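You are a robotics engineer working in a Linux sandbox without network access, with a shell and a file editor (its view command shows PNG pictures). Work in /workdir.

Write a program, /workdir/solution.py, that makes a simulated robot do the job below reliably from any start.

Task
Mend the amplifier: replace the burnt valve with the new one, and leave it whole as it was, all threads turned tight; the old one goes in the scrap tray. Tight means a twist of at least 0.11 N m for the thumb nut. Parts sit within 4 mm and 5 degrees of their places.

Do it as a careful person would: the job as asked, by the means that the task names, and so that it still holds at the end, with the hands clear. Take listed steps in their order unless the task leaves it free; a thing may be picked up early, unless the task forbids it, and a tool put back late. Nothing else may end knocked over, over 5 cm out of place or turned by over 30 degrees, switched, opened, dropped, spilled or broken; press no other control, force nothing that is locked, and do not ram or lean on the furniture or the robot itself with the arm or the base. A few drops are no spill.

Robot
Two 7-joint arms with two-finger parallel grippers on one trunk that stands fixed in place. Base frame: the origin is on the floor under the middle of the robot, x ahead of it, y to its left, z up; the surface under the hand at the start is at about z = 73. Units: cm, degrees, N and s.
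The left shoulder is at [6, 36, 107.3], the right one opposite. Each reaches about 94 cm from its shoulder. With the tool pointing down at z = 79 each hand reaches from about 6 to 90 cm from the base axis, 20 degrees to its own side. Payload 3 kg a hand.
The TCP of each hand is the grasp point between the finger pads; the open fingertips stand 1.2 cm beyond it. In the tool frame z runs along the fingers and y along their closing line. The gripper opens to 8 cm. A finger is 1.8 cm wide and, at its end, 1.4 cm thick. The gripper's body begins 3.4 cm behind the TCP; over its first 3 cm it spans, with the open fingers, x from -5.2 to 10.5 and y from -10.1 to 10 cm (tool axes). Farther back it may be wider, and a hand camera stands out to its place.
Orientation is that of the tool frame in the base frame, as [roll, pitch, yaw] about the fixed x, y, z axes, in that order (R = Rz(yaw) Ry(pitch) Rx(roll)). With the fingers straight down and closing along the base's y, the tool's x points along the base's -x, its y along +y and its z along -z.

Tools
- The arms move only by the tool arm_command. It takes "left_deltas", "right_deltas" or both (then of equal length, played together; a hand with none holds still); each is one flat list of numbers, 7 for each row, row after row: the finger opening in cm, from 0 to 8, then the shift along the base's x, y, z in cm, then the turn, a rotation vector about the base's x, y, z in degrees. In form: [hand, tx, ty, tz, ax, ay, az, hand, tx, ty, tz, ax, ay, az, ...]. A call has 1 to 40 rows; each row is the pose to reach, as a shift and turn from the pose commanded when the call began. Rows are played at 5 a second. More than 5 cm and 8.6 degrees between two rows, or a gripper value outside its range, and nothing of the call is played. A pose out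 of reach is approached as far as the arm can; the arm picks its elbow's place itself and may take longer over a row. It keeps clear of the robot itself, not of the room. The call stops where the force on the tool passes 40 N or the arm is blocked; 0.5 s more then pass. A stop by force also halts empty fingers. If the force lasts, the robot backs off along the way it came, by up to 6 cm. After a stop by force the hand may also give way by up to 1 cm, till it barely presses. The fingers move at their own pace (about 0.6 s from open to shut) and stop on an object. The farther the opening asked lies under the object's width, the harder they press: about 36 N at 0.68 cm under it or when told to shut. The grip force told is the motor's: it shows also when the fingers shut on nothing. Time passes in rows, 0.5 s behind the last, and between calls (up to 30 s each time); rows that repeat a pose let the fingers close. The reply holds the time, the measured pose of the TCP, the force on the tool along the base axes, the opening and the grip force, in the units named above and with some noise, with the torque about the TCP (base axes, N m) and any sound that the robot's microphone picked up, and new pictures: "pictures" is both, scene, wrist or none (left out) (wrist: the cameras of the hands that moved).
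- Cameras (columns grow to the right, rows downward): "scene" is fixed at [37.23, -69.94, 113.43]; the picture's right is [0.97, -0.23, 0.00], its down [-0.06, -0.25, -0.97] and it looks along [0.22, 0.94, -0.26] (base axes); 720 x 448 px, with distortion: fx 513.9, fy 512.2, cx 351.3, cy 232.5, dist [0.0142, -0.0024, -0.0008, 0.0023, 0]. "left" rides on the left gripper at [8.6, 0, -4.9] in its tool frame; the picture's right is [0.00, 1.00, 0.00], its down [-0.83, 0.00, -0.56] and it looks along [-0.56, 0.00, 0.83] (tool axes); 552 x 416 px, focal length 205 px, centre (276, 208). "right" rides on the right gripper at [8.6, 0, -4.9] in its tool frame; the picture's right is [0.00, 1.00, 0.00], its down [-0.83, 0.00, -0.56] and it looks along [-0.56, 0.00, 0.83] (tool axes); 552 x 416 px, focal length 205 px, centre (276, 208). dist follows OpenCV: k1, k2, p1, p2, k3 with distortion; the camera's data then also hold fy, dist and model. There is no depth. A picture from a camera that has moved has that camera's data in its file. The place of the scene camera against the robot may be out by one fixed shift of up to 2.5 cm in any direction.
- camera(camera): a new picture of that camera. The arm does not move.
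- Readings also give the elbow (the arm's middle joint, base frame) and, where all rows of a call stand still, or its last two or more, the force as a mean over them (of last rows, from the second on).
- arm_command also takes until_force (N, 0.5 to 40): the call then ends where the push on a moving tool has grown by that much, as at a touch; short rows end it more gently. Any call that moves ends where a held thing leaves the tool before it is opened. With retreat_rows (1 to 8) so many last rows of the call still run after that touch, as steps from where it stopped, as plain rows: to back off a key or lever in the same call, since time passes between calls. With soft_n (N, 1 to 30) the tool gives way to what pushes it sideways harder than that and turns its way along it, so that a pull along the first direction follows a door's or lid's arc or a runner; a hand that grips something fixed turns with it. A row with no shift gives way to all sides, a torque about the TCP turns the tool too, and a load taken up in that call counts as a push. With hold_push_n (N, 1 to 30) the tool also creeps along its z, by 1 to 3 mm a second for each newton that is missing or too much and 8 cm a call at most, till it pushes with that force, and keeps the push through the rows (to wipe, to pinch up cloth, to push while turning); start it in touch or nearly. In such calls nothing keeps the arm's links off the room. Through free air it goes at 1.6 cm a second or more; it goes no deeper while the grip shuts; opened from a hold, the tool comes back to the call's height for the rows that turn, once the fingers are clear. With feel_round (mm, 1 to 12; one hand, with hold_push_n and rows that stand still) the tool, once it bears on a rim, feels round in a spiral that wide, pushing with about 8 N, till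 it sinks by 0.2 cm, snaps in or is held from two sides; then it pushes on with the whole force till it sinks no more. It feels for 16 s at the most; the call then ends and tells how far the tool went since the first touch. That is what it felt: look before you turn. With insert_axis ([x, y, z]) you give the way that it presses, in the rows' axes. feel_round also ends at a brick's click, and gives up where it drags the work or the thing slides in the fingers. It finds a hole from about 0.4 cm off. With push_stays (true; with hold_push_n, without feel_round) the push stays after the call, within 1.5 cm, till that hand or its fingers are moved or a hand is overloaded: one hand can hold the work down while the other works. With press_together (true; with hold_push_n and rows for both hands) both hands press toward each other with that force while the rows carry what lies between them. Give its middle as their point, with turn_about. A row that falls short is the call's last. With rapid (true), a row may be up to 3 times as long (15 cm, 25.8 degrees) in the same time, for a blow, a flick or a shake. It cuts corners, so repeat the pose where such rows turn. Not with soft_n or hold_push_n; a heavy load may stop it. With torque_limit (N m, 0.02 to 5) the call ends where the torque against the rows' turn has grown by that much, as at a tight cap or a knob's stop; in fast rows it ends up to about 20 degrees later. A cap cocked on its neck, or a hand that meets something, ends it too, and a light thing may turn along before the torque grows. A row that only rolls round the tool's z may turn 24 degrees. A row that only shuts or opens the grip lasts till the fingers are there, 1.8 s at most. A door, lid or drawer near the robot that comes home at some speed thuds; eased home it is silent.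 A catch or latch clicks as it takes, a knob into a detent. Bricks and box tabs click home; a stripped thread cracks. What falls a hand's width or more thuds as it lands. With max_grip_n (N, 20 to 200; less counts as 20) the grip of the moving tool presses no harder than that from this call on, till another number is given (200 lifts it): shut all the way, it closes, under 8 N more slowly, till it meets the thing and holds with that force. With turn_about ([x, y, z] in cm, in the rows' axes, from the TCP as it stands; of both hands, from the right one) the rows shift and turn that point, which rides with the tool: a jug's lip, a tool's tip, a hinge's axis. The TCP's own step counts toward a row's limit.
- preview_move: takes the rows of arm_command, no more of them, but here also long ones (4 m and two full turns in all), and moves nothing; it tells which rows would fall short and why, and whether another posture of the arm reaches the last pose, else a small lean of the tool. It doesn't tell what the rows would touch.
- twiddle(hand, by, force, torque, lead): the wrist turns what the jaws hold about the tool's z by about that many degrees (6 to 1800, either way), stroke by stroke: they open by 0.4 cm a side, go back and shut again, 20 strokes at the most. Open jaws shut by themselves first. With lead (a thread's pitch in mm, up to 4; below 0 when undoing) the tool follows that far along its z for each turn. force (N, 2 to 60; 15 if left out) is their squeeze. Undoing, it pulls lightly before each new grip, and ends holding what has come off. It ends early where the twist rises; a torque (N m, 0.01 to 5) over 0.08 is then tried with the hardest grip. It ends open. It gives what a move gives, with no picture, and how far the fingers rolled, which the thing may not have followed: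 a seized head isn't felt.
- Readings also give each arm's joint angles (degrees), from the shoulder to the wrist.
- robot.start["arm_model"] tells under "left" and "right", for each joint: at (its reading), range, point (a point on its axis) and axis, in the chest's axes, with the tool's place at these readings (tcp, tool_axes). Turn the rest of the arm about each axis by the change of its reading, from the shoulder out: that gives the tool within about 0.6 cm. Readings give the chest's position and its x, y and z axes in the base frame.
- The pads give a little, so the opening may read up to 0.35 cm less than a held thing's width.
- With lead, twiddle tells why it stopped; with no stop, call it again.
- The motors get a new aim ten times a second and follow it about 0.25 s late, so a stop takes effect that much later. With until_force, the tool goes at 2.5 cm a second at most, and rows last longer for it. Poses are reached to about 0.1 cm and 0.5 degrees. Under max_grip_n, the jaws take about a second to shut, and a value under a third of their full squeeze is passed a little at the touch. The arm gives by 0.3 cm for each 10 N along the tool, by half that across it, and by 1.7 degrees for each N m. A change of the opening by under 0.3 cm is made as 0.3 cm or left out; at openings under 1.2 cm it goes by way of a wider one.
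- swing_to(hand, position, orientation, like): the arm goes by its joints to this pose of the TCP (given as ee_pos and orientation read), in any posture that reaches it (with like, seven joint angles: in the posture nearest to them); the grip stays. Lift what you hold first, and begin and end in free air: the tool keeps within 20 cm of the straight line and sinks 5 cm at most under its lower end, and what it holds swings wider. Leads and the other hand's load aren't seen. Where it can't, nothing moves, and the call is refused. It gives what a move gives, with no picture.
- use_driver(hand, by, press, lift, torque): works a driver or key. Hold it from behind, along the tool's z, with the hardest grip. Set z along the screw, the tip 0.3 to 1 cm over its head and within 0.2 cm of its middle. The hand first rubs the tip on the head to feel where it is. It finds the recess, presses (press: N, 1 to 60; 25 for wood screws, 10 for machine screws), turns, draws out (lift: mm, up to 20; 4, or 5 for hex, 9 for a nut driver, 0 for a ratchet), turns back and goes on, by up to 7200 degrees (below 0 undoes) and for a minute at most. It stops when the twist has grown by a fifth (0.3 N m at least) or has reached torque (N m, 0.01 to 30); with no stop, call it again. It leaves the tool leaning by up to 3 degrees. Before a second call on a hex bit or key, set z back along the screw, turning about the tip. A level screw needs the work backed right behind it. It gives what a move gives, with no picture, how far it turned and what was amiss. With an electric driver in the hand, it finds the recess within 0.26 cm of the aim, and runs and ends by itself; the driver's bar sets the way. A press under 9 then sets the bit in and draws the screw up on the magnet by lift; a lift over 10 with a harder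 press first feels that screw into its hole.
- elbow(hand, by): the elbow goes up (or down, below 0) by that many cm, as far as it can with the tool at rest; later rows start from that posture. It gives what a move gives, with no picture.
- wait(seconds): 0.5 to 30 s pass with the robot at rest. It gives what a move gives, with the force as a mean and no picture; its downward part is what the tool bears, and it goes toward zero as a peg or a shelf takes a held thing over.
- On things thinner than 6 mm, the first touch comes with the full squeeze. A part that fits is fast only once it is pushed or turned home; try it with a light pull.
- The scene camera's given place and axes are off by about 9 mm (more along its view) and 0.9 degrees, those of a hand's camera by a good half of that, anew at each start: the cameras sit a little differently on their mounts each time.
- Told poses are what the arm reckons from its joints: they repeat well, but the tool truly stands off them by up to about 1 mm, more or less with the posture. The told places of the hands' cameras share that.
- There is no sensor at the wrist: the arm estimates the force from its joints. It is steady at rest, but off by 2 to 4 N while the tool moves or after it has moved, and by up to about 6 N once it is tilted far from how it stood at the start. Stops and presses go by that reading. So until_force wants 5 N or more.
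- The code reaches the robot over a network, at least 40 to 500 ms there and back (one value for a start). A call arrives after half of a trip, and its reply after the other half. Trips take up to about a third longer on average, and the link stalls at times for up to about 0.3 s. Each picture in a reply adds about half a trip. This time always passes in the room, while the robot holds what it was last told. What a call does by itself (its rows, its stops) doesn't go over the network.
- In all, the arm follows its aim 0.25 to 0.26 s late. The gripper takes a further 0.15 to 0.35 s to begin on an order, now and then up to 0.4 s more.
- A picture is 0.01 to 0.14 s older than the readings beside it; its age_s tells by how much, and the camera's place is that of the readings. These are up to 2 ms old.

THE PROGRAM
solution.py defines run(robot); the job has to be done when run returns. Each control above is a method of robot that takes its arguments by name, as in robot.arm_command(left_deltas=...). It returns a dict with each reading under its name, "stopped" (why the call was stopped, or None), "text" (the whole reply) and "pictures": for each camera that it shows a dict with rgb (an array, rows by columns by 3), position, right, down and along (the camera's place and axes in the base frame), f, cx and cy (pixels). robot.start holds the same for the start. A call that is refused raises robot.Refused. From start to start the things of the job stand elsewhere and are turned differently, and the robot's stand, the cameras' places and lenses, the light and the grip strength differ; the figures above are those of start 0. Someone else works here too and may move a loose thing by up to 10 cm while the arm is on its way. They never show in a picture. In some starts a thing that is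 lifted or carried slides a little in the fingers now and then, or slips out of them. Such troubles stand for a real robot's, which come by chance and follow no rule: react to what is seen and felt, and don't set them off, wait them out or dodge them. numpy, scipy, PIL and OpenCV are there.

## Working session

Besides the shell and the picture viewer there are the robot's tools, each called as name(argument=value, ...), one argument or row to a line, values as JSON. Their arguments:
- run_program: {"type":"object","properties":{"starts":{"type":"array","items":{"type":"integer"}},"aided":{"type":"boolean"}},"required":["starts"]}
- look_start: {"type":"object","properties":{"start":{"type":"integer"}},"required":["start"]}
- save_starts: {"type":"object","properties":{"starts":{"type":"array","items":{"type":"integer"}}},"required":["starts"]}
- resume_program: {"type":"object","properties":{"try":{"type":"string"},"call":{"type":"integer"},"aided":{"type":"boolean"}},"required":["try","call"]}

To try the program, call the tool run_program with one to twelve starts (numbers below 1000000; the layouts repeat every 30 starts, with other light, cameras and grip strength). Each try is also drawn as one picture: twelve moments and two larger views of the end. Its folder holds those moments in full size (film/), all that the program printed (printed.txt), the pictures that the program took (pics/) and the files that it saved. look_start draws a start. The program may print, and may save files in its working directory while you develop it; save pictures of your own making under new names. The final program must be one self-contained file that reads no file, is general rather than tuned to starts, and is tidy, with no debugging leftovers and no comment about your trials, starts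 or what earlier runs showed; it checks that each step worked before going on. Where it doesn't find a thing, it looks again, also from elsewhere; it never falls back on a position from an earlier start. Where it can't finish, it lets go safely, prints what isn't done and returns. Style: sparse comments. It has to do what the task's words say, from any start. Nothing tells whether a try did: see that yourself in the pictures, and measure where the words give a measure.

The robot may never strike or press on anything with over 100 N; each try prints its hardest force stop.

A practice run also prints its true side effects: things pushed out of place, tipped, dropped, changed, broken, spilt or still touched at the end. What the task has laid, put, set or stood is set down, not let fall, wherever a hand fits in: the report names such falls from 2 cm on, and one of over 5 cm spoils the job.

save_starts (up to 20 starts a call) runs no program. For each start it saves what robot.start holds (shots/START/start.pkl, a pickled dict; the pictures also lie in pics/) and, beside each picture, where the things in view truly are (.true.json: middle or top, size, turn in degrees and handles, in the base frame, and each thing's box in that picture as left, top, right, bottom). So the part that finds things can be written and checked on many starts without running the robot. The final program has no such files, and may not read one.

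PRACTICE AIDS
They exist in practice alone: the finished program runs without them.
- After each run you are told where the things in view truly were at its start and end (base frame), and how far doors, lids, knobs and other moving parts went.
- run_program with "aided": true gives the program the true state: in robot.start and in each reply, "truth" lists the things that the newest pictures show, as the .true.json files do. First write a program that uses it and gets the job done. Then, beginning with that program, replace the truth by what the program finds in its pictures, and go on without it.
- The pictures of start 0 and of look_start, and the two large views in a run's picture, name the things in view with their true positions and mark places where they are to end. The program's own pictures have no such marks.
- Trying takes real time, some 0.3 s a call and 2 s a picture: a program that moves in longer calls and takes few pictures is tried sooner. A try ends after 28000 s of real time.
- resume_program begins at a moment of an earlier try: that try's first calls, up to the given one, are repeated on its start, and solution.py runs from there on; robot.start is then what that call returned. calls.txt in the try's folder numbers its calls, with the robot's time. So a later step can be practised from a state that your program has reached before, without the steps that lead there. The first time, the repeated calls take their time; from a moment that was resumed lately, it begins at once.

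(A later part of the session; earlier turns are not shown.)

run_program(
  starts=[1,19,10,25,3,27],
  aided=true,
)

```text
start 1: the program ran to its end; ended at 1180 s after 535 calls; force stops 0; side effects: none; picture: runs/023_start1/film.png
truly, at the start (base frame, cm): valve cage middle [63.6, 19.0, 85.5], turned -90.0 degrees; valve middle [63.6, 20.2, 83.3], turned -90.0 degrees; valve middle [47.7, -4.8, 74.6], turned 177.0 degrees; thumb nut middle [60.8, 27.8, 89.5], turned -90.0 degrees; thumb nut middle [66.4, 27.8, 89.5], turned -90.0 degrees; thumb nut middle [60.8, 10.2, 89.5], turned -90.0 degrees; thumb nut middle [66.4, 10.2, 89.5], turned -90.0 degrees; burnt valve middle [63.6, 14.4, 83.3], turned -90.0 degrees; scrap top [73.3, -4.0, 73.4], turned -90.0 degrees; valve holder middle [60.3, -2.5, 73.9], turned -90.0 degrees
truly, at the end (base frame, cm): valve cage middle [63.7, 19.0, 85.5], turned -90.0 degrees; thumb nut middle [66.4, 27.8, 89.5], turned -90.0 degrees; burnt valve middle [72.9, -3.9, 74.9], turned 1.0 degrees; scrap top [73.2, -4.0, 73.4], turned -89.0 degrees; guitar body middle [70.7, -53.0, 77.0], turned -90.0 degrees; open-coil pickup middle [61.8, -24.5, 74.2], turned -87.0 degrees
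truly, parts that move: brown parts box right back ear turns from 90 (shut) to 0 (open) degrees: 0 at the start, 0 to 0 on the way, 0 at the end; brown parts box right side turns from 90 (shut) to 0 (open) degrees: 0 at the start, 0 to 0 on the way, 0 at the end; brown parts box right front ear turns from 90 (shut) to 0 (open) degrees: -0 at the start, -0 to -0 on the way, -0 at the end
691 Setback: the valve cage slipped out of the fingers
1045 Setback: the thumb nut slipped out of the fingers
1068 Setback: the left hand did not get where it was sent
1094 Setback: the left hand did not get where it was sent
1119 Setback: the left hand did not get where it was sent
1145 Setback: the left hand did not get where it was sent
1170 Setback: the left hand did not get where it was sent
1180 Not done: turn a thumb nut tight; turn a thumb nut tight

start 19: the program ran to its end; ended at 1050 s after 531 calls; force stops 0; side effects: none; picture: runs/023_start19/film.png
truly, at the start (base frame, cm): valve cage middle [58.6, -1.0, 85.5], turned -90.0 degrees; valve middle [58.6, 0.2, 83.3], turned -90.0 degrees; valve middle [66.2, -23.6, 74.5], turned 61.0 degrees; thumb nut middle [55.8, 7.8, 89.5], turned -90.0 degrees; thumb nut middle [61.4, 7.8, 89.5], turned -90.0 degrees; thumb nut middle [55.8, -9.8, 89.5], turned -90.0 degrees; thumb nut middle [61.4, -9.8, 89.5], turned -90.0 degrees; burnt valve middle [58.6, -5.6, 83.3], turned -90.0 degrees; scrap top [46.2, -11.8, 73.4], turned 89.0 degrees; valve holder middle [61.1, -27.2, 73.9], turned -109.0 degrees; covered pickup middle [56.8, -37.3, 74.2], turned -94.0 degrees; open-coil pickup middle [56.8, -44.5, 74.2], turned -87.0 degrees; valve amp middle [61.2, -1.0, 81.4], turned -90.0 degrees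; tailpiece middle [71.3, -38.0, 73.7], turned -93.0 degrees
truly, at the end (base frame, cm): valve damper middle [58.5, -3.0, 84.5], turned -88.0 degrees; valve cage middle [57.7, 28.0, 79.3], turned -90.0 degrees; valve middle [58.4, 0.2, 83.3], turned -91.0 degrees; valve middle [27.4, 31.4, 74.6], turned -92.0 degrees; thumb nut middle [42.6, 12.7, 73.6], turned 152.0 degrees; thumb nut middle [42.7, 18.4, 73.6], turned 160.0 degrees; thumb nut middle [39.7, 3.7, 73.6], turned -148.0 degrees; thumb nut middle [42.6, -1.3, 73.6], turned 149.0 degrees; burnt valve middle [46.2, -12.8, 74.9], turned -1.0 degrees; scrap top [45.9, -11.9, 73.4], turned 87.0 degrees; saddle box middle [52.1, 45.0, 73.8], turned -94.0 degrees; open-coil pickup middle [56.8, -44.5, 74.2], turned -87.0 degrees; pick tin middle [52.3, 54.5, 73.8], turned -85.0 degrees; covered pickup middle [56.8, -37.3, 74.2], turned -94.0 degrees; jack box middle [59.7, 44.8, 73.9], turned -87.0 degrees; pin box middle [59.9, 54.2, 73.8], turned -96.0 degrees
truly, parts that move: brown parts box right side turns from 90 (shut) to 0 (open) degrees: 0 at the start, 0 to 0 on the way, 0 at the end; brown parts box right back ear turns from 90 (shut) to 0 (open) degrees: 0 at the start, 0 to 0 on the way, 0 at the end; brown parts box right front ear turns from 90 (shut) to 0 (open) degrees: -0 at the start, -0 to -0 on the way, -0 at the end; brown parts box right lid wing turns from 90 (shut) to 0 (open) degrees: 0 at the start, 0 to 0 on the way, 0 at the end
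130 Setback: the thumb nut slipped out of the fingers
492 Setback: the valve cage slipped out of the fingers
795 Setback: the valve damper does not sit in its place
845 Setback: the valve damper is not to be found
895 Setback: the valve damper is not to be found
944 Setback: the valve damper is not to be found
993 Setback: the valve damper is not to be found
1043 Setback: the valve damper is not to be found
1050 Not done: put the damper back; put the cage back; turn a thumb nut tight; turn a thumb nut tight; turn a thumb nut tight; turn a thumb nut tight

start 10: the program ran to its end; ended at 727 s after 330 calls; force stops 0; side effects: none; picture: runs/023_start10/film.png
truly, at the start (base frame, cm): valve damper middle [68.6, -2.7, 87.3], turned -90.0 degrees; valve cage middle [68.6, -1.0, 85.5], turned -90.0 degrees; valve middle [68.6, 0.2, 83.3], turned -90.0 degrees; valve middle [58.6, -19.1, 74.5], turned -177.0 degrees; thumb nut middle [65.8, 7.8, 89.5], turned -90.0 degrees; thumb nut middle [71.4, 7.8, 89.5], turned -90.0 degrees; thumb nut middle [65.8, -9.8, 89.5], turned -90.0 degrees; thumb nut middle [71.4, -9.8, 89.5], turned -90.0 degrees; burnt valve middle [68.6, -5.6, 83.3], turned -90.0 degrees; scrap top [78.3, -24.0, 73.4], turned -90.0 degrees; valve holder middle [65.3, -22.5, 73.9], turned -90.0 degrees; valve amp middle [71.2, -1.0, 81.4], turned -90.0 degrees
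truly, at the end (base frame, cm): valve damper middle [52.6, 29.0, 73.7], turned 0.0 degrees; valve cage middle [67.7, 28.0, 79.3], turned -90.0 degrees; valve middle [68.6, 0.2, 83.3], turned -90.0 degrees; valve middle [58.6, -19.1, 74.5], turned -177.0 degrees; thumb nut middle [52.6, 12.8, 73.6], turned 160.0 degrees; thumb nut middle [52.6, 18.4, 73.6], turned 153.0 degrees; thumb nut middle [52.7, -8.3, 73.6], turned 133.0 degrees; thumb nut middle [52.6, -2.7, 73.6], turned 129.0 degrees; burnt valve middle [78.6, -23.8, 74.9], turned 0.0 degrees; scrap top [78.3, -24.0, 73.4], turned -90.0 degrees; saddle box middle [62.1, 45.0, 73.8], turned -94.0 degrees; brown parts box right front ear middle [45.4, 63.9, 73.1], turned to -0.0 degrees (shut 90.0, open 0.0); pick tin middle [62.3, 54.5, 73.8], turned -85.0 degrees; open-coil pickup middle [66.8, -44.5, 74.2], turned -87.0 degrees; brown parts box right side middle [54.9, 63.9, 73.1], turned to 0.0 degrees (shut 90.0, open 0.0); covered pickup middle [66.8, -37.3, 74.2], turned -94.0 degrees
truly, parts that move: brown parts box right front ear turns from 90 (shut) to 0 (open) degrees: -0 at the start, -0 to -0 on the way, -0 at the end; brown parts box right side turns from 90 (shut) to 0 (open) degrees: 0 at the start, 0 to 0 on the way, 0 at the end
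576 Setback: the new valve is no longer where it was seen
604 Setback: the new valve is no longer where it was seen
632 Setback: the new valve is no longer where it was seen
660 Setback: the new valve is no longer where it was seen
688 Setback: the new valve is no longer where it was seen
716 Setback: the new valve is no longer where it was seen
727 Not done: plug the new valve in; put the damper back; put the cage back; turn a thumb nut tight; turn a thumb nut tight; turn a thumb nut tight; turn a thumb nut tight

start 25: the program ran to its end; ended at 783 s after 355 calls; force stops 0; side effects: none; picture: runs/023_start25/film.png
truly, at the start (base frame, cm): valve cage middle [58.6, 4.0, 85.5], turned -90.0 degrees; valve middle [58.6, 5.2, 83.3], turned -90.0 degrees; valve middle [60.1, -12.7, 74.5], turned -153.0 degrees; thumb nut middle [55.8, 12.8, 89.5], turned -90.0 degrees; thumb nut middle [61.4, 12.8, 89.5], turned -90.0 degrees; thumb nut middle [55.8, -4.8, 89.5], turned -90.0 degrees; thumb nut middle [61.4, -4.8, 89.5], turned -90.0 degrees; burnt valve middle [58.6, -0.6, 83.3], turned -90.0 degrees; scrap top [68.3, -19.0, 73.4], turned -90.0 degrees; covered pickup middle [56.8, -32.3, 74.2], turned -94.0 degrees; valve holder middle [55.3, -17.5, 73.9], turned -90.0 degrees; open-coil pickup middle [56.8, -39.5, 74.2], turned -87.0 degrees; scrap tray middle [68.3, -19.0, 74.6], turned -90.0 degrees; tailpiece middle [71.3, -33.0, 73.7], turned -93.0 degrees; guitar bridge middle [70.8, -39.5, 73.6], turned -86.0 degrees; valve amp middle [61.2, 4.0, 81.4], turned -90.0 degrees
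truly, at the end (base frame, cm): valve damper middle [42.4, 33.9, 73.7], turned 0.0 degrees; valve cage middle [57.7, 33.2, 79.3], turned -90.0 degrees; valve middle [58.6, 5.2, 83.3], turned -90.0 degrees; valve middle [60.1, -12.7, 74.5], turned -153.0 degrees; thumb nut middle [42.5, 17.7, 73.6], turned 170.0 degrees; thumb nut middle [42.6, 23.3, 73.6], turned 150.0 degrees; thumb nut middle [42.5, -3.3, 73.6], turned 118.0 degrees; thumb nut middle [42.5, 2.2, 73.6], turned 122.0 degrees; burnt valve middle [68.9, -18.8, 75.0], turned 0.0 degrees; scrap top [68.7, -18.9, 73.4], turned -90.0 degrees; saddle box middle [52.1, 50.0, 73.8], turned -94.0 degrees; open-coil pickup middle [56.8, -39.5, 74.2], turned -87.0 degrees; pick tin middle [52.3, 59.5, 73.8], turned -85.0 degrees; covered pickup middle [56.8, -32.3, 74.2], turned -94.0 degrees; brown parts box right side middle [44.9, 68.9, 73.1], turned to 0.0 degrees (shut 90.0, open 0.0); brown parts box right back ear middle [54.3, 68.9, 73.1], turned to 0.0 degrees (shut 90.0, open 0.0)
truly, parts that move: brown parts box right side turns from 90 (shut) to 0 (open) degrees: 0 at the start, 0 to 0 on the way, 0 at the end; brown parts box right back ear turns from 90 (shut) to 0 (open) degrees: 0 at the start, 0 to 0 on the way, 0 at the end
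480 Setback: the valve damper is no longer where it was seen
613 Setback: the fingers met something on their way down
644 Setback: the fingers met something on their way down
675 Setback: the fingers met something on their way down
707 Setback: the fingers met something on their way down
739 Setback: the fingers met something on their way down
771 Setback: the fingers met something on their way down
783 Not done: plug the new valve in; put the damper back; put the cage back; turn a thumb nut tight; turn a thumb nut tight; turn a thumb nut tight; turn a thumb nut tight

start 3: the program ran to its end; ended at 1322 s after 562 calls; force stops 0; side effects: none; picture: runs/023_start3/film.png
truly, at the start (base frame, cm): valve cage middle [58.6, 9.0, 85.5], turned -90.0 degrees; valve middle [58.6, 10.2, 83.3], turned -90.0 degrees; valve middle [38.2, -0.2, 74.5], turned 176.0 degrees; thumb nut middle [55.8, 17.8, 89.5], turned -90.0 degrees; thumb nut middle [61.4, 17.8, 89.5], turned -90.0 degrees; thumb nut middle [55.8, 0.2, 89.5], turned -90.0 degrees; thumb nut middle [61.4, 0.2, 89.5], turned -90.0 degrees; burnt valve middle [58.6, 4.4, 83.3], turned -90.0 degrees; scrap top [68.3, -14.0, 73.4], turned -90.0 degrees; covered pickup middle [56.8, -27.3, 74.2], turned -94.0 degrees; valve holder middle [55.3, -12.5, 73.9], turned -90.0 degrees; scrap tray middle [68.3, -14.0, 74.6], turned -90.0 degrees; open-coil pickup middle [56.8, -34.5, 74.2], turned -87.0 degrees; tailpiece middle [71.3, -28.0, 73.7], turned -93.0 degrees; valve amp middle [61.1, 9.0, 81.4], turned -90.0 degrees; guitar bridge middle [70.8, -34.5, 73.6], turned -86.0 degrees
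truly, at the end (base frame, cm): valve cage middle [58.6, 9.0, 85.5], turned -90.0 degrees; valve middle [58.5, 10.2, 83.3], turned -90.0 degrees; valve middle [58.5, 4.4, 83.3], turned 171.0 degrees; thumb nut middle [55.7, 17.8, 89.5], turned -114.0 degrees; thumb nut middle [61.3, 17.8, 89.5], turned -103.0 degrees; thumb nut middle [61.3, 0.2, 89.5], turned -152.0 degrees; burnt valve middle [68.7, -13.8, 74.9], turned 0.0 degrees; scrap top [68.4, -14.0, 73.4], turned -90.0 degrees; saddle box middle [52.1, 55.0, 73.8], turned -94.0 degrees; open-coil pickup middle [56.8, -34.5, 74.2], turned -87.0 degrees; jack box middle [59.7, 54.8, 73.9], turned -87.0 degrees; pick tin middle [52.3, 64.5, 73.8], turned -85.0 degrees; covered pickup middle [56.8, -27.3, 74.2], turned -94.0 degrees; guitar body middle [65.7, -63.0, 77.0], turned -90.0 degrees; pin box middle [59.9, 64.2, 73.8], turned -96.0 degrees; brown parts box right side middle [44.9, 73.9, 73.1], turned to 0.0 degrees (shut 90.0, open 0.0)
truly, parts that move: brown parts box right side turns from 90 (shut) to 0 (open) degrees: 0 at the start, 0 to 0 on the way, 0 at the end; brown parts box right back ear turns from 90 (shut) to 0 (open) degrees: 0 at the start, 0 to 0 on the way, 0 at the end; brown parts box right front ear turns from 90 (shut) to 0 (open) degrees: -0 at the start, -0 to -0 on the way, -0 at the end; brown parts box right lid wing turns from 90 (shut) to 0 (open) degrees: 0 at the start, 0 to 0 on the way, 0 at the end
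885 Setback: a thumb nut did not find its stud
1322 The amplifier is mended.

start 27: the program ran to its end; ended at 1306 s after 555 calls; force stops 0; side effects: none; picture: runs/023_start27/film.png
truly, at the start (base frame, cm): valve cage middle [58.6, -1.0, 85.5], turned -90.0 degrees; valve middle [58.6, 0.2, 83.3], turned -90.0 degrees; valve middle [46.1, -22.4, 74.5], turned 168.0 degrees; thumb nut middle [55.8, 7.8, 89.5], turned -90.0 degrees; thumb nut middle [61.4, 7.8, 89.5], turned -90.0 degrees; thumb nut middle [55.8, -9.8, 89.5], turned -90.0 degrees; thumb nut middle [61.4, -9.8, 89.5], turned -90.0 degrees; burnt valve middle [58.6, -5.6, 83.3], turned -90.0 degrees; scrap top [65.6, -23.0, 73.4], turned -107.0 degrees; valve holder middle [55.3, -22.5, 73.9], turned -90.0 degrees; covered pickup middle [56.8, -37.3, 74.2], turned -94.0 degrees; scrap tray middle [65.6, -23.0, 74.6], turned -107.0 degrees; open-coil pickup middle [56.8, -44.5, 74.2], turned -87.0 degrees; valve amp middle [61.2, -1.0, 81.4], turned -90.0 degrees; tailpiece middle [71.3, -38.0, 73.7], turned -93.0 degrees; guitar bridge middle [70.8, -44.5, 73.6], turned -86.0 degrees
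truly, at the end (base frame, cm): valve cage middle [58.6, -1.0, 85.5], turned -90.0 degrees; valve middle [58.5, 0.2, 83.3], turned -90.0 degrees; valve middle [58.5, -5.6, 83.3], turned -171.0 degrees; thumb nut middle [55.8, 7.9, 89.5], turned -92.0 degrees; thumb nut middle [61.4, 7.8, 89.5], turned -93.0 degrees; thumb nut middle [55.7, -9.7, 89.5], turned -139.0 degrees; thumb nut middle [61.3, -9.8, 89.5], turned -133.0 degrees; burnt valve middle [66.0, -22.9, 74.9], turned -17.0 degrees; scrap top [65.7, -23.0, 73.4], turned -107.0 degrees; saddle box middle [52.1, 45.0, 73.8], turned -94.0 degrees; open-coil pickup middle [56.8, -44.5, 74.2], turned -87.0 degrees; pick tin middle [52.3, 54.5, 73.8], turned -85.0 degrees; covered pickup middle [56.8, -37.3, 74.2], turned -94.0 degrees; jack box middle [59.7, 44.8, 73.9], turned -87.0 degrees; brown parts box right side middle [44.9, 63.9, 73.1], turned to 0.0 degrees (shut 90.0, open 0.0); brown parts box right back ear middle [54.2, 63.9, 73.1], turned to 0.0 degrees (shut 90.0, open 0.0)
truly, parts that move: brown parts box right side turns from 90 (shut) to 0 (open) degrees: 0 at the start, 0 to 0 on the way, 0 at the end; brown parts box right back ear turns from 90 (shut) to 0 (open) degrees: 0 at the start, 0 to 0 on the way, 0 at the end; brown parts box right front ear turns from 90 (shut) to 0 (open) degrees: -0 at the start, -0 to -0 on the way, -0 at the end
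1306 The amplifier is mended.
```

```bash
cd /workdir && ls && wc -l src/*.py
```

```text
__pycache__
b.sh
base.py
crop.py
data.py
e.py
e1.py
e2.py
e3.py
e4.py
e5.py
e6.py
e7.py
e8.py
ev.py
mk.sh
mont.py
pics
rs.py
runs
shots
solution.py
src
start0
sub.py
t1.py
t10.py
t11.py
t12.py
t13.py
t14.py
t15.py
t16.py
t17.py
t18.py
t19.py
t2.py
t20.py
t21.py
t22.py
t23.py
t3.py
t4.py
t5.py
t6.py
t7.py
t8.py
t9.py
tbl.py
tbl2.py
v
x1.py
  205 src/aided.py
  179 src/arm.py
  109 src/core.py
  113 src/dev.py
  552 src/job.py
   54 src/room.py
  184 src/see.py
  254 src/things.py
 1650 total
```

```bash
cd /workdir && cat src/core.py src/room.py src/see.py
```

```text
"""Replace the amplifier's burnt valve: strip it, swap the valve, rebuild it. Lengths in cm, angles in degrees."""
from collections import namedtuple
from itertools import product
from operator import attrgetter

import cv2
import numpy as np
from numpy.linalg import inv, norm
from scipy.optimize import least_squares
from scipy.spatial.transform import Rotation

BENCH, CHASSIS, PLATE, ABOVE = 73.0, 79.3, 88.9, 96.0
X, Y, UP = np.eye(3)


class Setback(Exception):
    """A step went wrong and may be tried again."""


# Geometry

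def spin(axis, degrees):
    return Rotation.from_rotvec(np.radians(degrees) * np.asarray(axis, float)).as_matrix()


def upright(yaw):
    """Fingers down; at yaw 0 they close along y and the camera is on the robot's side."""
    return spin(UP, yaw) @ np.diag([-1.0, 1.0, -1.0])


def heading(v):
    return float(np.degrees(np.arctan2(v[1], v[0])))


def wrap(angle, period=360):
    return (angle + period / 2) % period - period / 2


def level(point, z):
    return np.array([point[0], point[1], z], float)


def apart(a, b):
    return float(np.hypot(a[0] - b[0], a[1] - b[1]))


def frame(pos, rot=np.eye(3)):
    pose = np.eye(4)
    pose[:3, :3], pose[:3, 3] = rot, pos
    return pose


def split(pose):
    return pose[:3, 3], pose[:3, :3]


def carry(pose, points):
    return points @ pose[:3, :3].T + pose[:3, 3]


def differ(a, b, cm, degrees):
    shift, turn = split(inv(a) @ b)
    return norm(shift) > cm or Rotation.from_matrix(turn).magnitude() > np.radians(degrees)


def grid(xs, ys, zs):
    return np.stack(np.meshgrid(xs, ys, zs, indexing="ij"), -1).reshape(-1, 3).astype(float)


def circle(radius, *heights, n=24):
    a = np.linspace(0, 2 * np.pi, n, endpoint=False)
    return np.vstack([np.column_stack([radius * np.cos(a), radius * np.sin(a), np.full(n, z)]) for z in heights])


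def corners(hx, hy, *heights):
    return grid((-hx, hx), (-hy, hy), heights)


def border(hx, hy, z):
    along = np.linspace(-0.8, 0.8, 4)
    return np.vstack([grid(hx * along, (-hy, hy), [z]), grid((-hx, hx), hy * along, [z])])


def slab(xs, ys, z):
    return grid(*(np.linspace(lo, hi, int((hi - lo) / 0.7) + 2) for lo, hi in (xs, ys)), [z])


def around(centres, *points):
    return (centres[:, None] + np.vstack(points)).reshape(-1, 3)


class Place:
    """A position and yaw on the bench."""

    def __init__(self, xy, yaw=0.0):
        self.xy, self.yaw = np.array(xy[:2], float), float(yaw)

    @classmethod
    def of(cls, pose):
        return cls(pose[:2, 3], heading(pose[:, 0]))

    def pose(self, z=0.0):
        return frame(level(self.xy, z), spin(UP, self.yaw))

    def at(self, dx=0.0, dy=0.0, z=0.0):
        return carry(self.pose(), np.array([dx, dy, z]))

    def local(self, points):
        return carry(inv(self.pose()), points)


# Room for the hand

HAND = np.vstack([slab((-3.1, 3.1), (-10.2, 10.2), -3.4), slab((-3.1, 3.1), (-10.2, 10.2), -9.0),
                  slab((-5.2, -3.1), (-2, 2), -4.5), slab((3.1, 11), (-1.6, 1.6), -4.2),
                  *(slab((-5.5, 5.5), (-5.5, 5.5), z)[::3] for z in (-12, -18, -24))])


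def hand(opening):
    finger = np.vstack([slab((-0.9, 0.9), (opening / 2, opening / 2 + thick), z)
                        for z, thick in ((1.2, 1.4), (-0.8, 1.5), (-1.8, 2.0), (-2.8, 2.5))])
    return np.vstack([HAND, finger, finger * [1, -1, 1]])


def clearance(obstacles, points):
    if points[:, 2].min() < BENCH:
        return -1.0
    return min((obstacle.distance(points).min() for obstacle in obstacles), default=np.inf)


class Block:
    """An upright box that stands on the bench."""

    def __init__(self, place, xs, ys, top):
        self.place, self.top = place, top
        self.mid, self.half = np.mean([xs, ys], 1), np.ptp([xs, ys], axis=1) / 2

    def distance(self, points):
        p = self.place.local(points)
        out = np.column_stack([np.abs(p[:, :2] - self.mid) - self.half, p[:, 2] - self.top])
        return norm(np.maximum(out, 0), axis=1) + np.minimum(out.max(1), 0)


class Clutter:
    """All that a view does not show as bare bench, taken to be as high as the small things on it."""
    CELL, CELLS, TOP = 0.15, 400, BENCH + 3.3

    def __init__(self, view, but=()):
        bare = np.float32(view.classes["bench"])
        for piece in but:
            hull = np.int32(cv2.convexHull(np.float32(view.project(piece))).round())
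            cv2.fillConvexPoly(bare, hull, 1)
            cv2.polylines(bare, [hull], True, 1, 5)
        span = self.CELL * (np.arange(self.CELLS) - self.CELLS / 2)
        cells = level(view.origin, BENCH) + grid(span, span, [0])
        free = np.uint8(view.sample(bare, view.project(cells)) > 0.5).reshape(self.CELLS, -1)
        free = cv2.morphologyEx(free, cv2.MORPH_CLOSE, np.ones((3, 3), np.uint8))
        self.corner = cells[0, :2]
        self.room = cv2.distanceTransform(np.pad(free[1:-1, 1:-1], 1), cv2.DIST_L2, 5) * self.CELL

    def distance(self, points):
        i, j = np.clip(((points[:, :2] - self.corner) / self.CELL).round().astype(int), 0, self.CELLS - 1).T
        return np.hypot(self.room[i, j], np.maximum(points[:, 2] - self.TOP, 0))


# Pictures

def ramp(value, low, high):
    return np.clip((value - low) / (high - low), 0, 1)


def camera_axes(picture):
    return np.array([picture[name] for name in ("right", "down", "along")], float)


class View:
    """A hand camera's picture, balanced on the bench's colour and sorted into colour classes."""

    def __init__(self, picture, tcp, mount):
        self.picture, self.tcp = picture, tcp
        self.remount(mount)
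        rgb = cv2.GaussianBlur(picture["rgb"].astype(np.float32), (0, 0), 0.6)
        hue, sat, _ = cv2.split(cv2.cvtColor(rgb, cv2.COLOR_RGB2HSV))
        green = (hue > 95) & (hue < 190) & (sat > 0.11) & (sat < 0.45)
        if green.mean() > 0.05:
            rgb *= np.float32([104, 132, 116]) / np.median(rgb[green], 0)
        self.rgb = rgb
        hue, sat, val = cv2.split(cv2.cvtColor(rgb, cv2.COLOR_RGB2HSV))

        def hues(low, high, soft):
            return ramp(np.abs(wrap(hue - (low + high) / 2)), (high - low) / 2 + soft, (high - low) / 2)

        warm, chroma = (rgb[..., 0] + 4) / (rgb[..., 1] + 4), sat * val
        grey = ramp(rgb[..., 1] - rgb[..., 0], 0.13 * val + 3, 0.07 * val + 2) * ramp(sat, 0.4, 0.25)
        glare = hues(25, 60, 8) * ramp(sat, 0.08, 0.16) * ramp(val, 190, 220)
        self.classes = {
            "bench": (hues(115 - 33 * ramp(val, 100, 70), 170, 12) * ramp(sat, 0.09, 0.14)
                      * ramp(chroma, 8, 14) * ramp(chroma, 56, 46)),
            "brass": np.maximum(glare, hues(40, 60, 5) * ramp(sat, 0.28, 0.42) * ramp(val, 45, 100)),
            "olive": np.maximum(glare, hues(37, 68, 8) * ramp(sat, 0.2, 0.55) * ramp(val, 20, 50)),
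            "orange": hues(18, 34, 5) * ramp(sat, 0.55, 0.65) * ramp(val, 60, 90),
            "red": hues(-8, 12, 6) * ramp(sat, 0.45, 0.6) * ramp(val, 70, 110),
            "blue": hues(200, 230, 10) * ramp(sat, 0.25, 0.35),
            "brown": ramp(warm, 0.95, 1.08) * ramp(val, 130, 95) * ramp(chroma, 55, 40),
            "dark": ramp(val, 115, 85) * np.maximum(grey, ramp(val, 45, 30)),
            "grey": grey * ramp(val, 45, 70),
            "light": grey * ramp(val, 90, 130),
        }
        self.classes["other"] = 1 - self.classes["bench"]
        self.classes["black"] = np.maximum(self.classes["dark"], self.classes["brown"])
        self.limits = np.array(rgb.shape[1::-1]) - 1

    def remount(self, mount):
        """Place the camera by its mounting: its lever from the TCP and the error of its axes."""
        axes = camera_axes(self.picture)
        self.origin = self.tcp + mount[:3] @ axes
        self.axes = Rotation.from_rotvec(mount[3:], degrees=True).as_matrix() @ axes

    def project(self, points):
        q = (points - self.origin) @ self.axes.T
        centre = self.picture["cx"] - 0.5, self.picture["cy"] - 0.5
        return q[..., :2] / np.maximum(q[..., 2:], 0.5) * self.picture["f"] + centre

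    def inside(self, pixels, margin=2):
        return ((pixels >= margin) & (pixels <= self.limits - margin)).all(-1)

    def cut_off(self, points):
        """Disregard the picture from these points down."""
        self.limits[1] = self.project(points)[:, 1].min()
        return self

    def sample(self, image, pixels):
        flat = pixels.reshape(-1, 2).astype(np.float32)
        rows = np.resize(flat, (len(flat) // 1024 + 1, 1024, 2))
        out = cv2.remap(np.float32(image), rows, None, cv2.INTER_LINEAR)
        return out.reshape(-1, *image.shape[2:])[:len(flat)].reshape(pixels.shape[:-1] + image.shape[2:])

    def shows(self, name, points):
        return self.sample(self.classes[name], self.project(points))


def likeness(view, marks, centres, yaw):
    """How well the marks (class, weight, points) of a thing match the view, at most 1, for each centre."""
    total = sum(weight * view.shows(name, centres[:, None] + points @ spin(UP, yaw).T).mean(1)
                for name, weight, points in marks)
    return total / sum(weight for _, weight, _ in marks if weight > 0)


def search(view, marks, centre, radius, step, yaws, allowed=None):
    """The best matching place around a centre, and its likeness."""
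    centre, turn = np.array(centre, float), abs(yaws[1] - yaws[0]) if len(yaws) > 1 else 0
    for _ in range(3):
        spread = step * np.arange(-np.ceil(radius / step), np.ceil(radius / step) + 1)
        centres = centre + grid(spread, spread, [0])
        if allowed:
            centres, allowed = centres[allowed(centres)], None
            if not len(centres):
                return Place(centre), 0.0
        scores = np.array([likeness(view, marks, centres, yaw) for yaw in yaws])
        i, j = np.unravel_index(scores.argmax(), scores.shape)
        centre, yaw = centres[j], yaws[i]
        radius, step, turn = step, step / 2.5, turn / 2.5
        yaws = yaw + turn * np.arange(-2, 3) if turn else [yaw]
    return Place(centre, yaw), float(scores.max())


def outline(view, pieces):
    """Samples along the pieces' outlines: the piece, two point numbers and a share between them."""
    samples, first = [], 0
    for k, piece in enumerate(pieces):
        pixels = view.project(piece)
        hull = cv2.convexHull(np.float32(pixels), returnPoints=False)[:, 0]
        for a, b in zip(hull, np.roll(hull, -1)):
            n = int(min(norm(pixels[b] - pixels[a]), 400) / 4) + 1
            samples += [(k, first + a, first + b, (j + 0.5) / n) for j in range(n)]
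        first += len(piece)
    samples = np.array(samples)
    return (*samples[:, :3].astype(int).T, samples[:, 3:])


def colour_edges(view, pixels, colours):
    """Where along each row of pixels its colour class ends, and how clearly."""
    profile = np.zeros(pixels.shape[:2])
    for colour in set(colours) - {""}:
        profile[colours == colour] = view.sample(view.classes[colour], pixels[colours == colour])
    inner = np.cumsum(profile - 0.5, 1)
    best = inner.argmax(1)
    peak = inner.max(1)
    return best, ramp(np.minimum(peak, peak - inner[:, -1]), 1, 5)


def sharp_edges(view, pixels):
    """Where along each row of pixels the picture changes most, and how clearly."""
    profile = view.sample(view.rgb, pixels)
    change = norm(profile[:, :-12] - profile[:, 12:], axis=2)
    best = change.argmax(1)
    return best + 6, ramp(change.max(1), 6, 25) * (best > 0) * (best < change.shape[1] - 1)


def fit(view, shape, start, leeway, colours=(), sharp=True):
    """Adjust the numbers of shape(numbers) till its outlines lie on edges; also gives the share that does."""
    numbers = start = np.array(start, float)
    scale = view.picture["f"] / norm(np.vstack(shape(start)).mean(0) - view.origin)
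    stages = [(2 + cm * scale, True) for cm in (0.8, 0.6, 0.4) if colours] + [(px, False) for px in (2.75, 2.25) if sharp]
    for reach, by_colour in stages:
        piece, a, b, share = outline(view, shape(numbers))
        pixels = view.project(np.vstack(shape(numbers)))
        side = pixels[b] - pixels[a]
        spots = pixels[a] + share * side
        normals = side[:, ::-1] * [1, -1] / (norm(side, axis=1, keepdims=True) + 1e-9)
        offsets = np.arange(-reach, reach + 0.01, 0.125)
        across = spots[:, None] + offsets[:, None] * normals[:, None]
        best, clear = colour_edges(view, across, np.array(colours)[piece]) if by_colour else sharp_edges(view, across)
        seen = view.inside(spots, reach)
        edges, weight = spots + offsets[best, None] * normals, clear * seen

        def misses(trial):
            pixels = view.project(np.vstack(shape(trial)))
            off = ((pixels[a] + share * (pixels[b] - pixels[a]) - edges) * normals).sum(1)
            return np.concatenate([weight * off, 0.3 * (trial - start) / leeway])

        solved = least_squares(misses, numbers, loss="soft_l1" if by_colour else "cauchy", f_scale=reach / 5, x_scale=leeway)
        numbers = solved.x
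    return numbers, float((weight * (np.abs(solved.fun[:len(a)]) < 0.4 * reach)).sum() / max(seen.sum(), 8))


class Patch:
    """The part of a view that shows a small brass thing, to be compared with drawings of it."""
    SIZE = 48

    def __init__(self, view, centre):
        pixels = view.project(centre + np.vstack([circle(1.45, 0), circle(1.0, -1, 1)]))
        self.view, self.corner, self.scale = view, pixels.min(0), self.SIZE / np.ptp(pixels, axis=0)
        pixels = self.corner + grid(range(self.SIZE), range(self.SIZE), [0])[:, 1::-1] / self.scale
        metal, light = view.sample(view.classes["olive"], pixels), np.log(view.sample(view.rgb.max(2), pixels) + 8)
        light = np.clip(light - np.median(light[metal >= min(0.5, metal.max())]), -1.2, 0.5)
        self.features = np.array([metal, 1.3 * light * view.sample(view.classes["other"], pixels)])
        self.features -= self.features.mean(1, keepdims=True)

    def agreement(self, faces):
        """The share of the patch's variation that is explained by giving each visible face one colour."""
        drawing = np.zeros((self.SIZE, self.SIZE), np.uint8)
        for k in np.argsort([0.001 * k - norm(face.mean(0) - self.view.origin) for k, face in enumerate(faces)]):
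            hull = cv2.convexHull(np.float32((self.view.project(faces[k]) - self.corner) * self.scale))
            cv2.fillConvexPoly(drawing, np.int32(16 * hull), int(k) + 1, shift=4)
        sums = np.array([np.bincount(drawing.ravel(), feature) for feature in self.features])
        return (sums ** 2 / np.maximum(np.bincount(drawing.ravel()), 1)).sum() / ((self.features ** 2).sum() + 1e-9)
```

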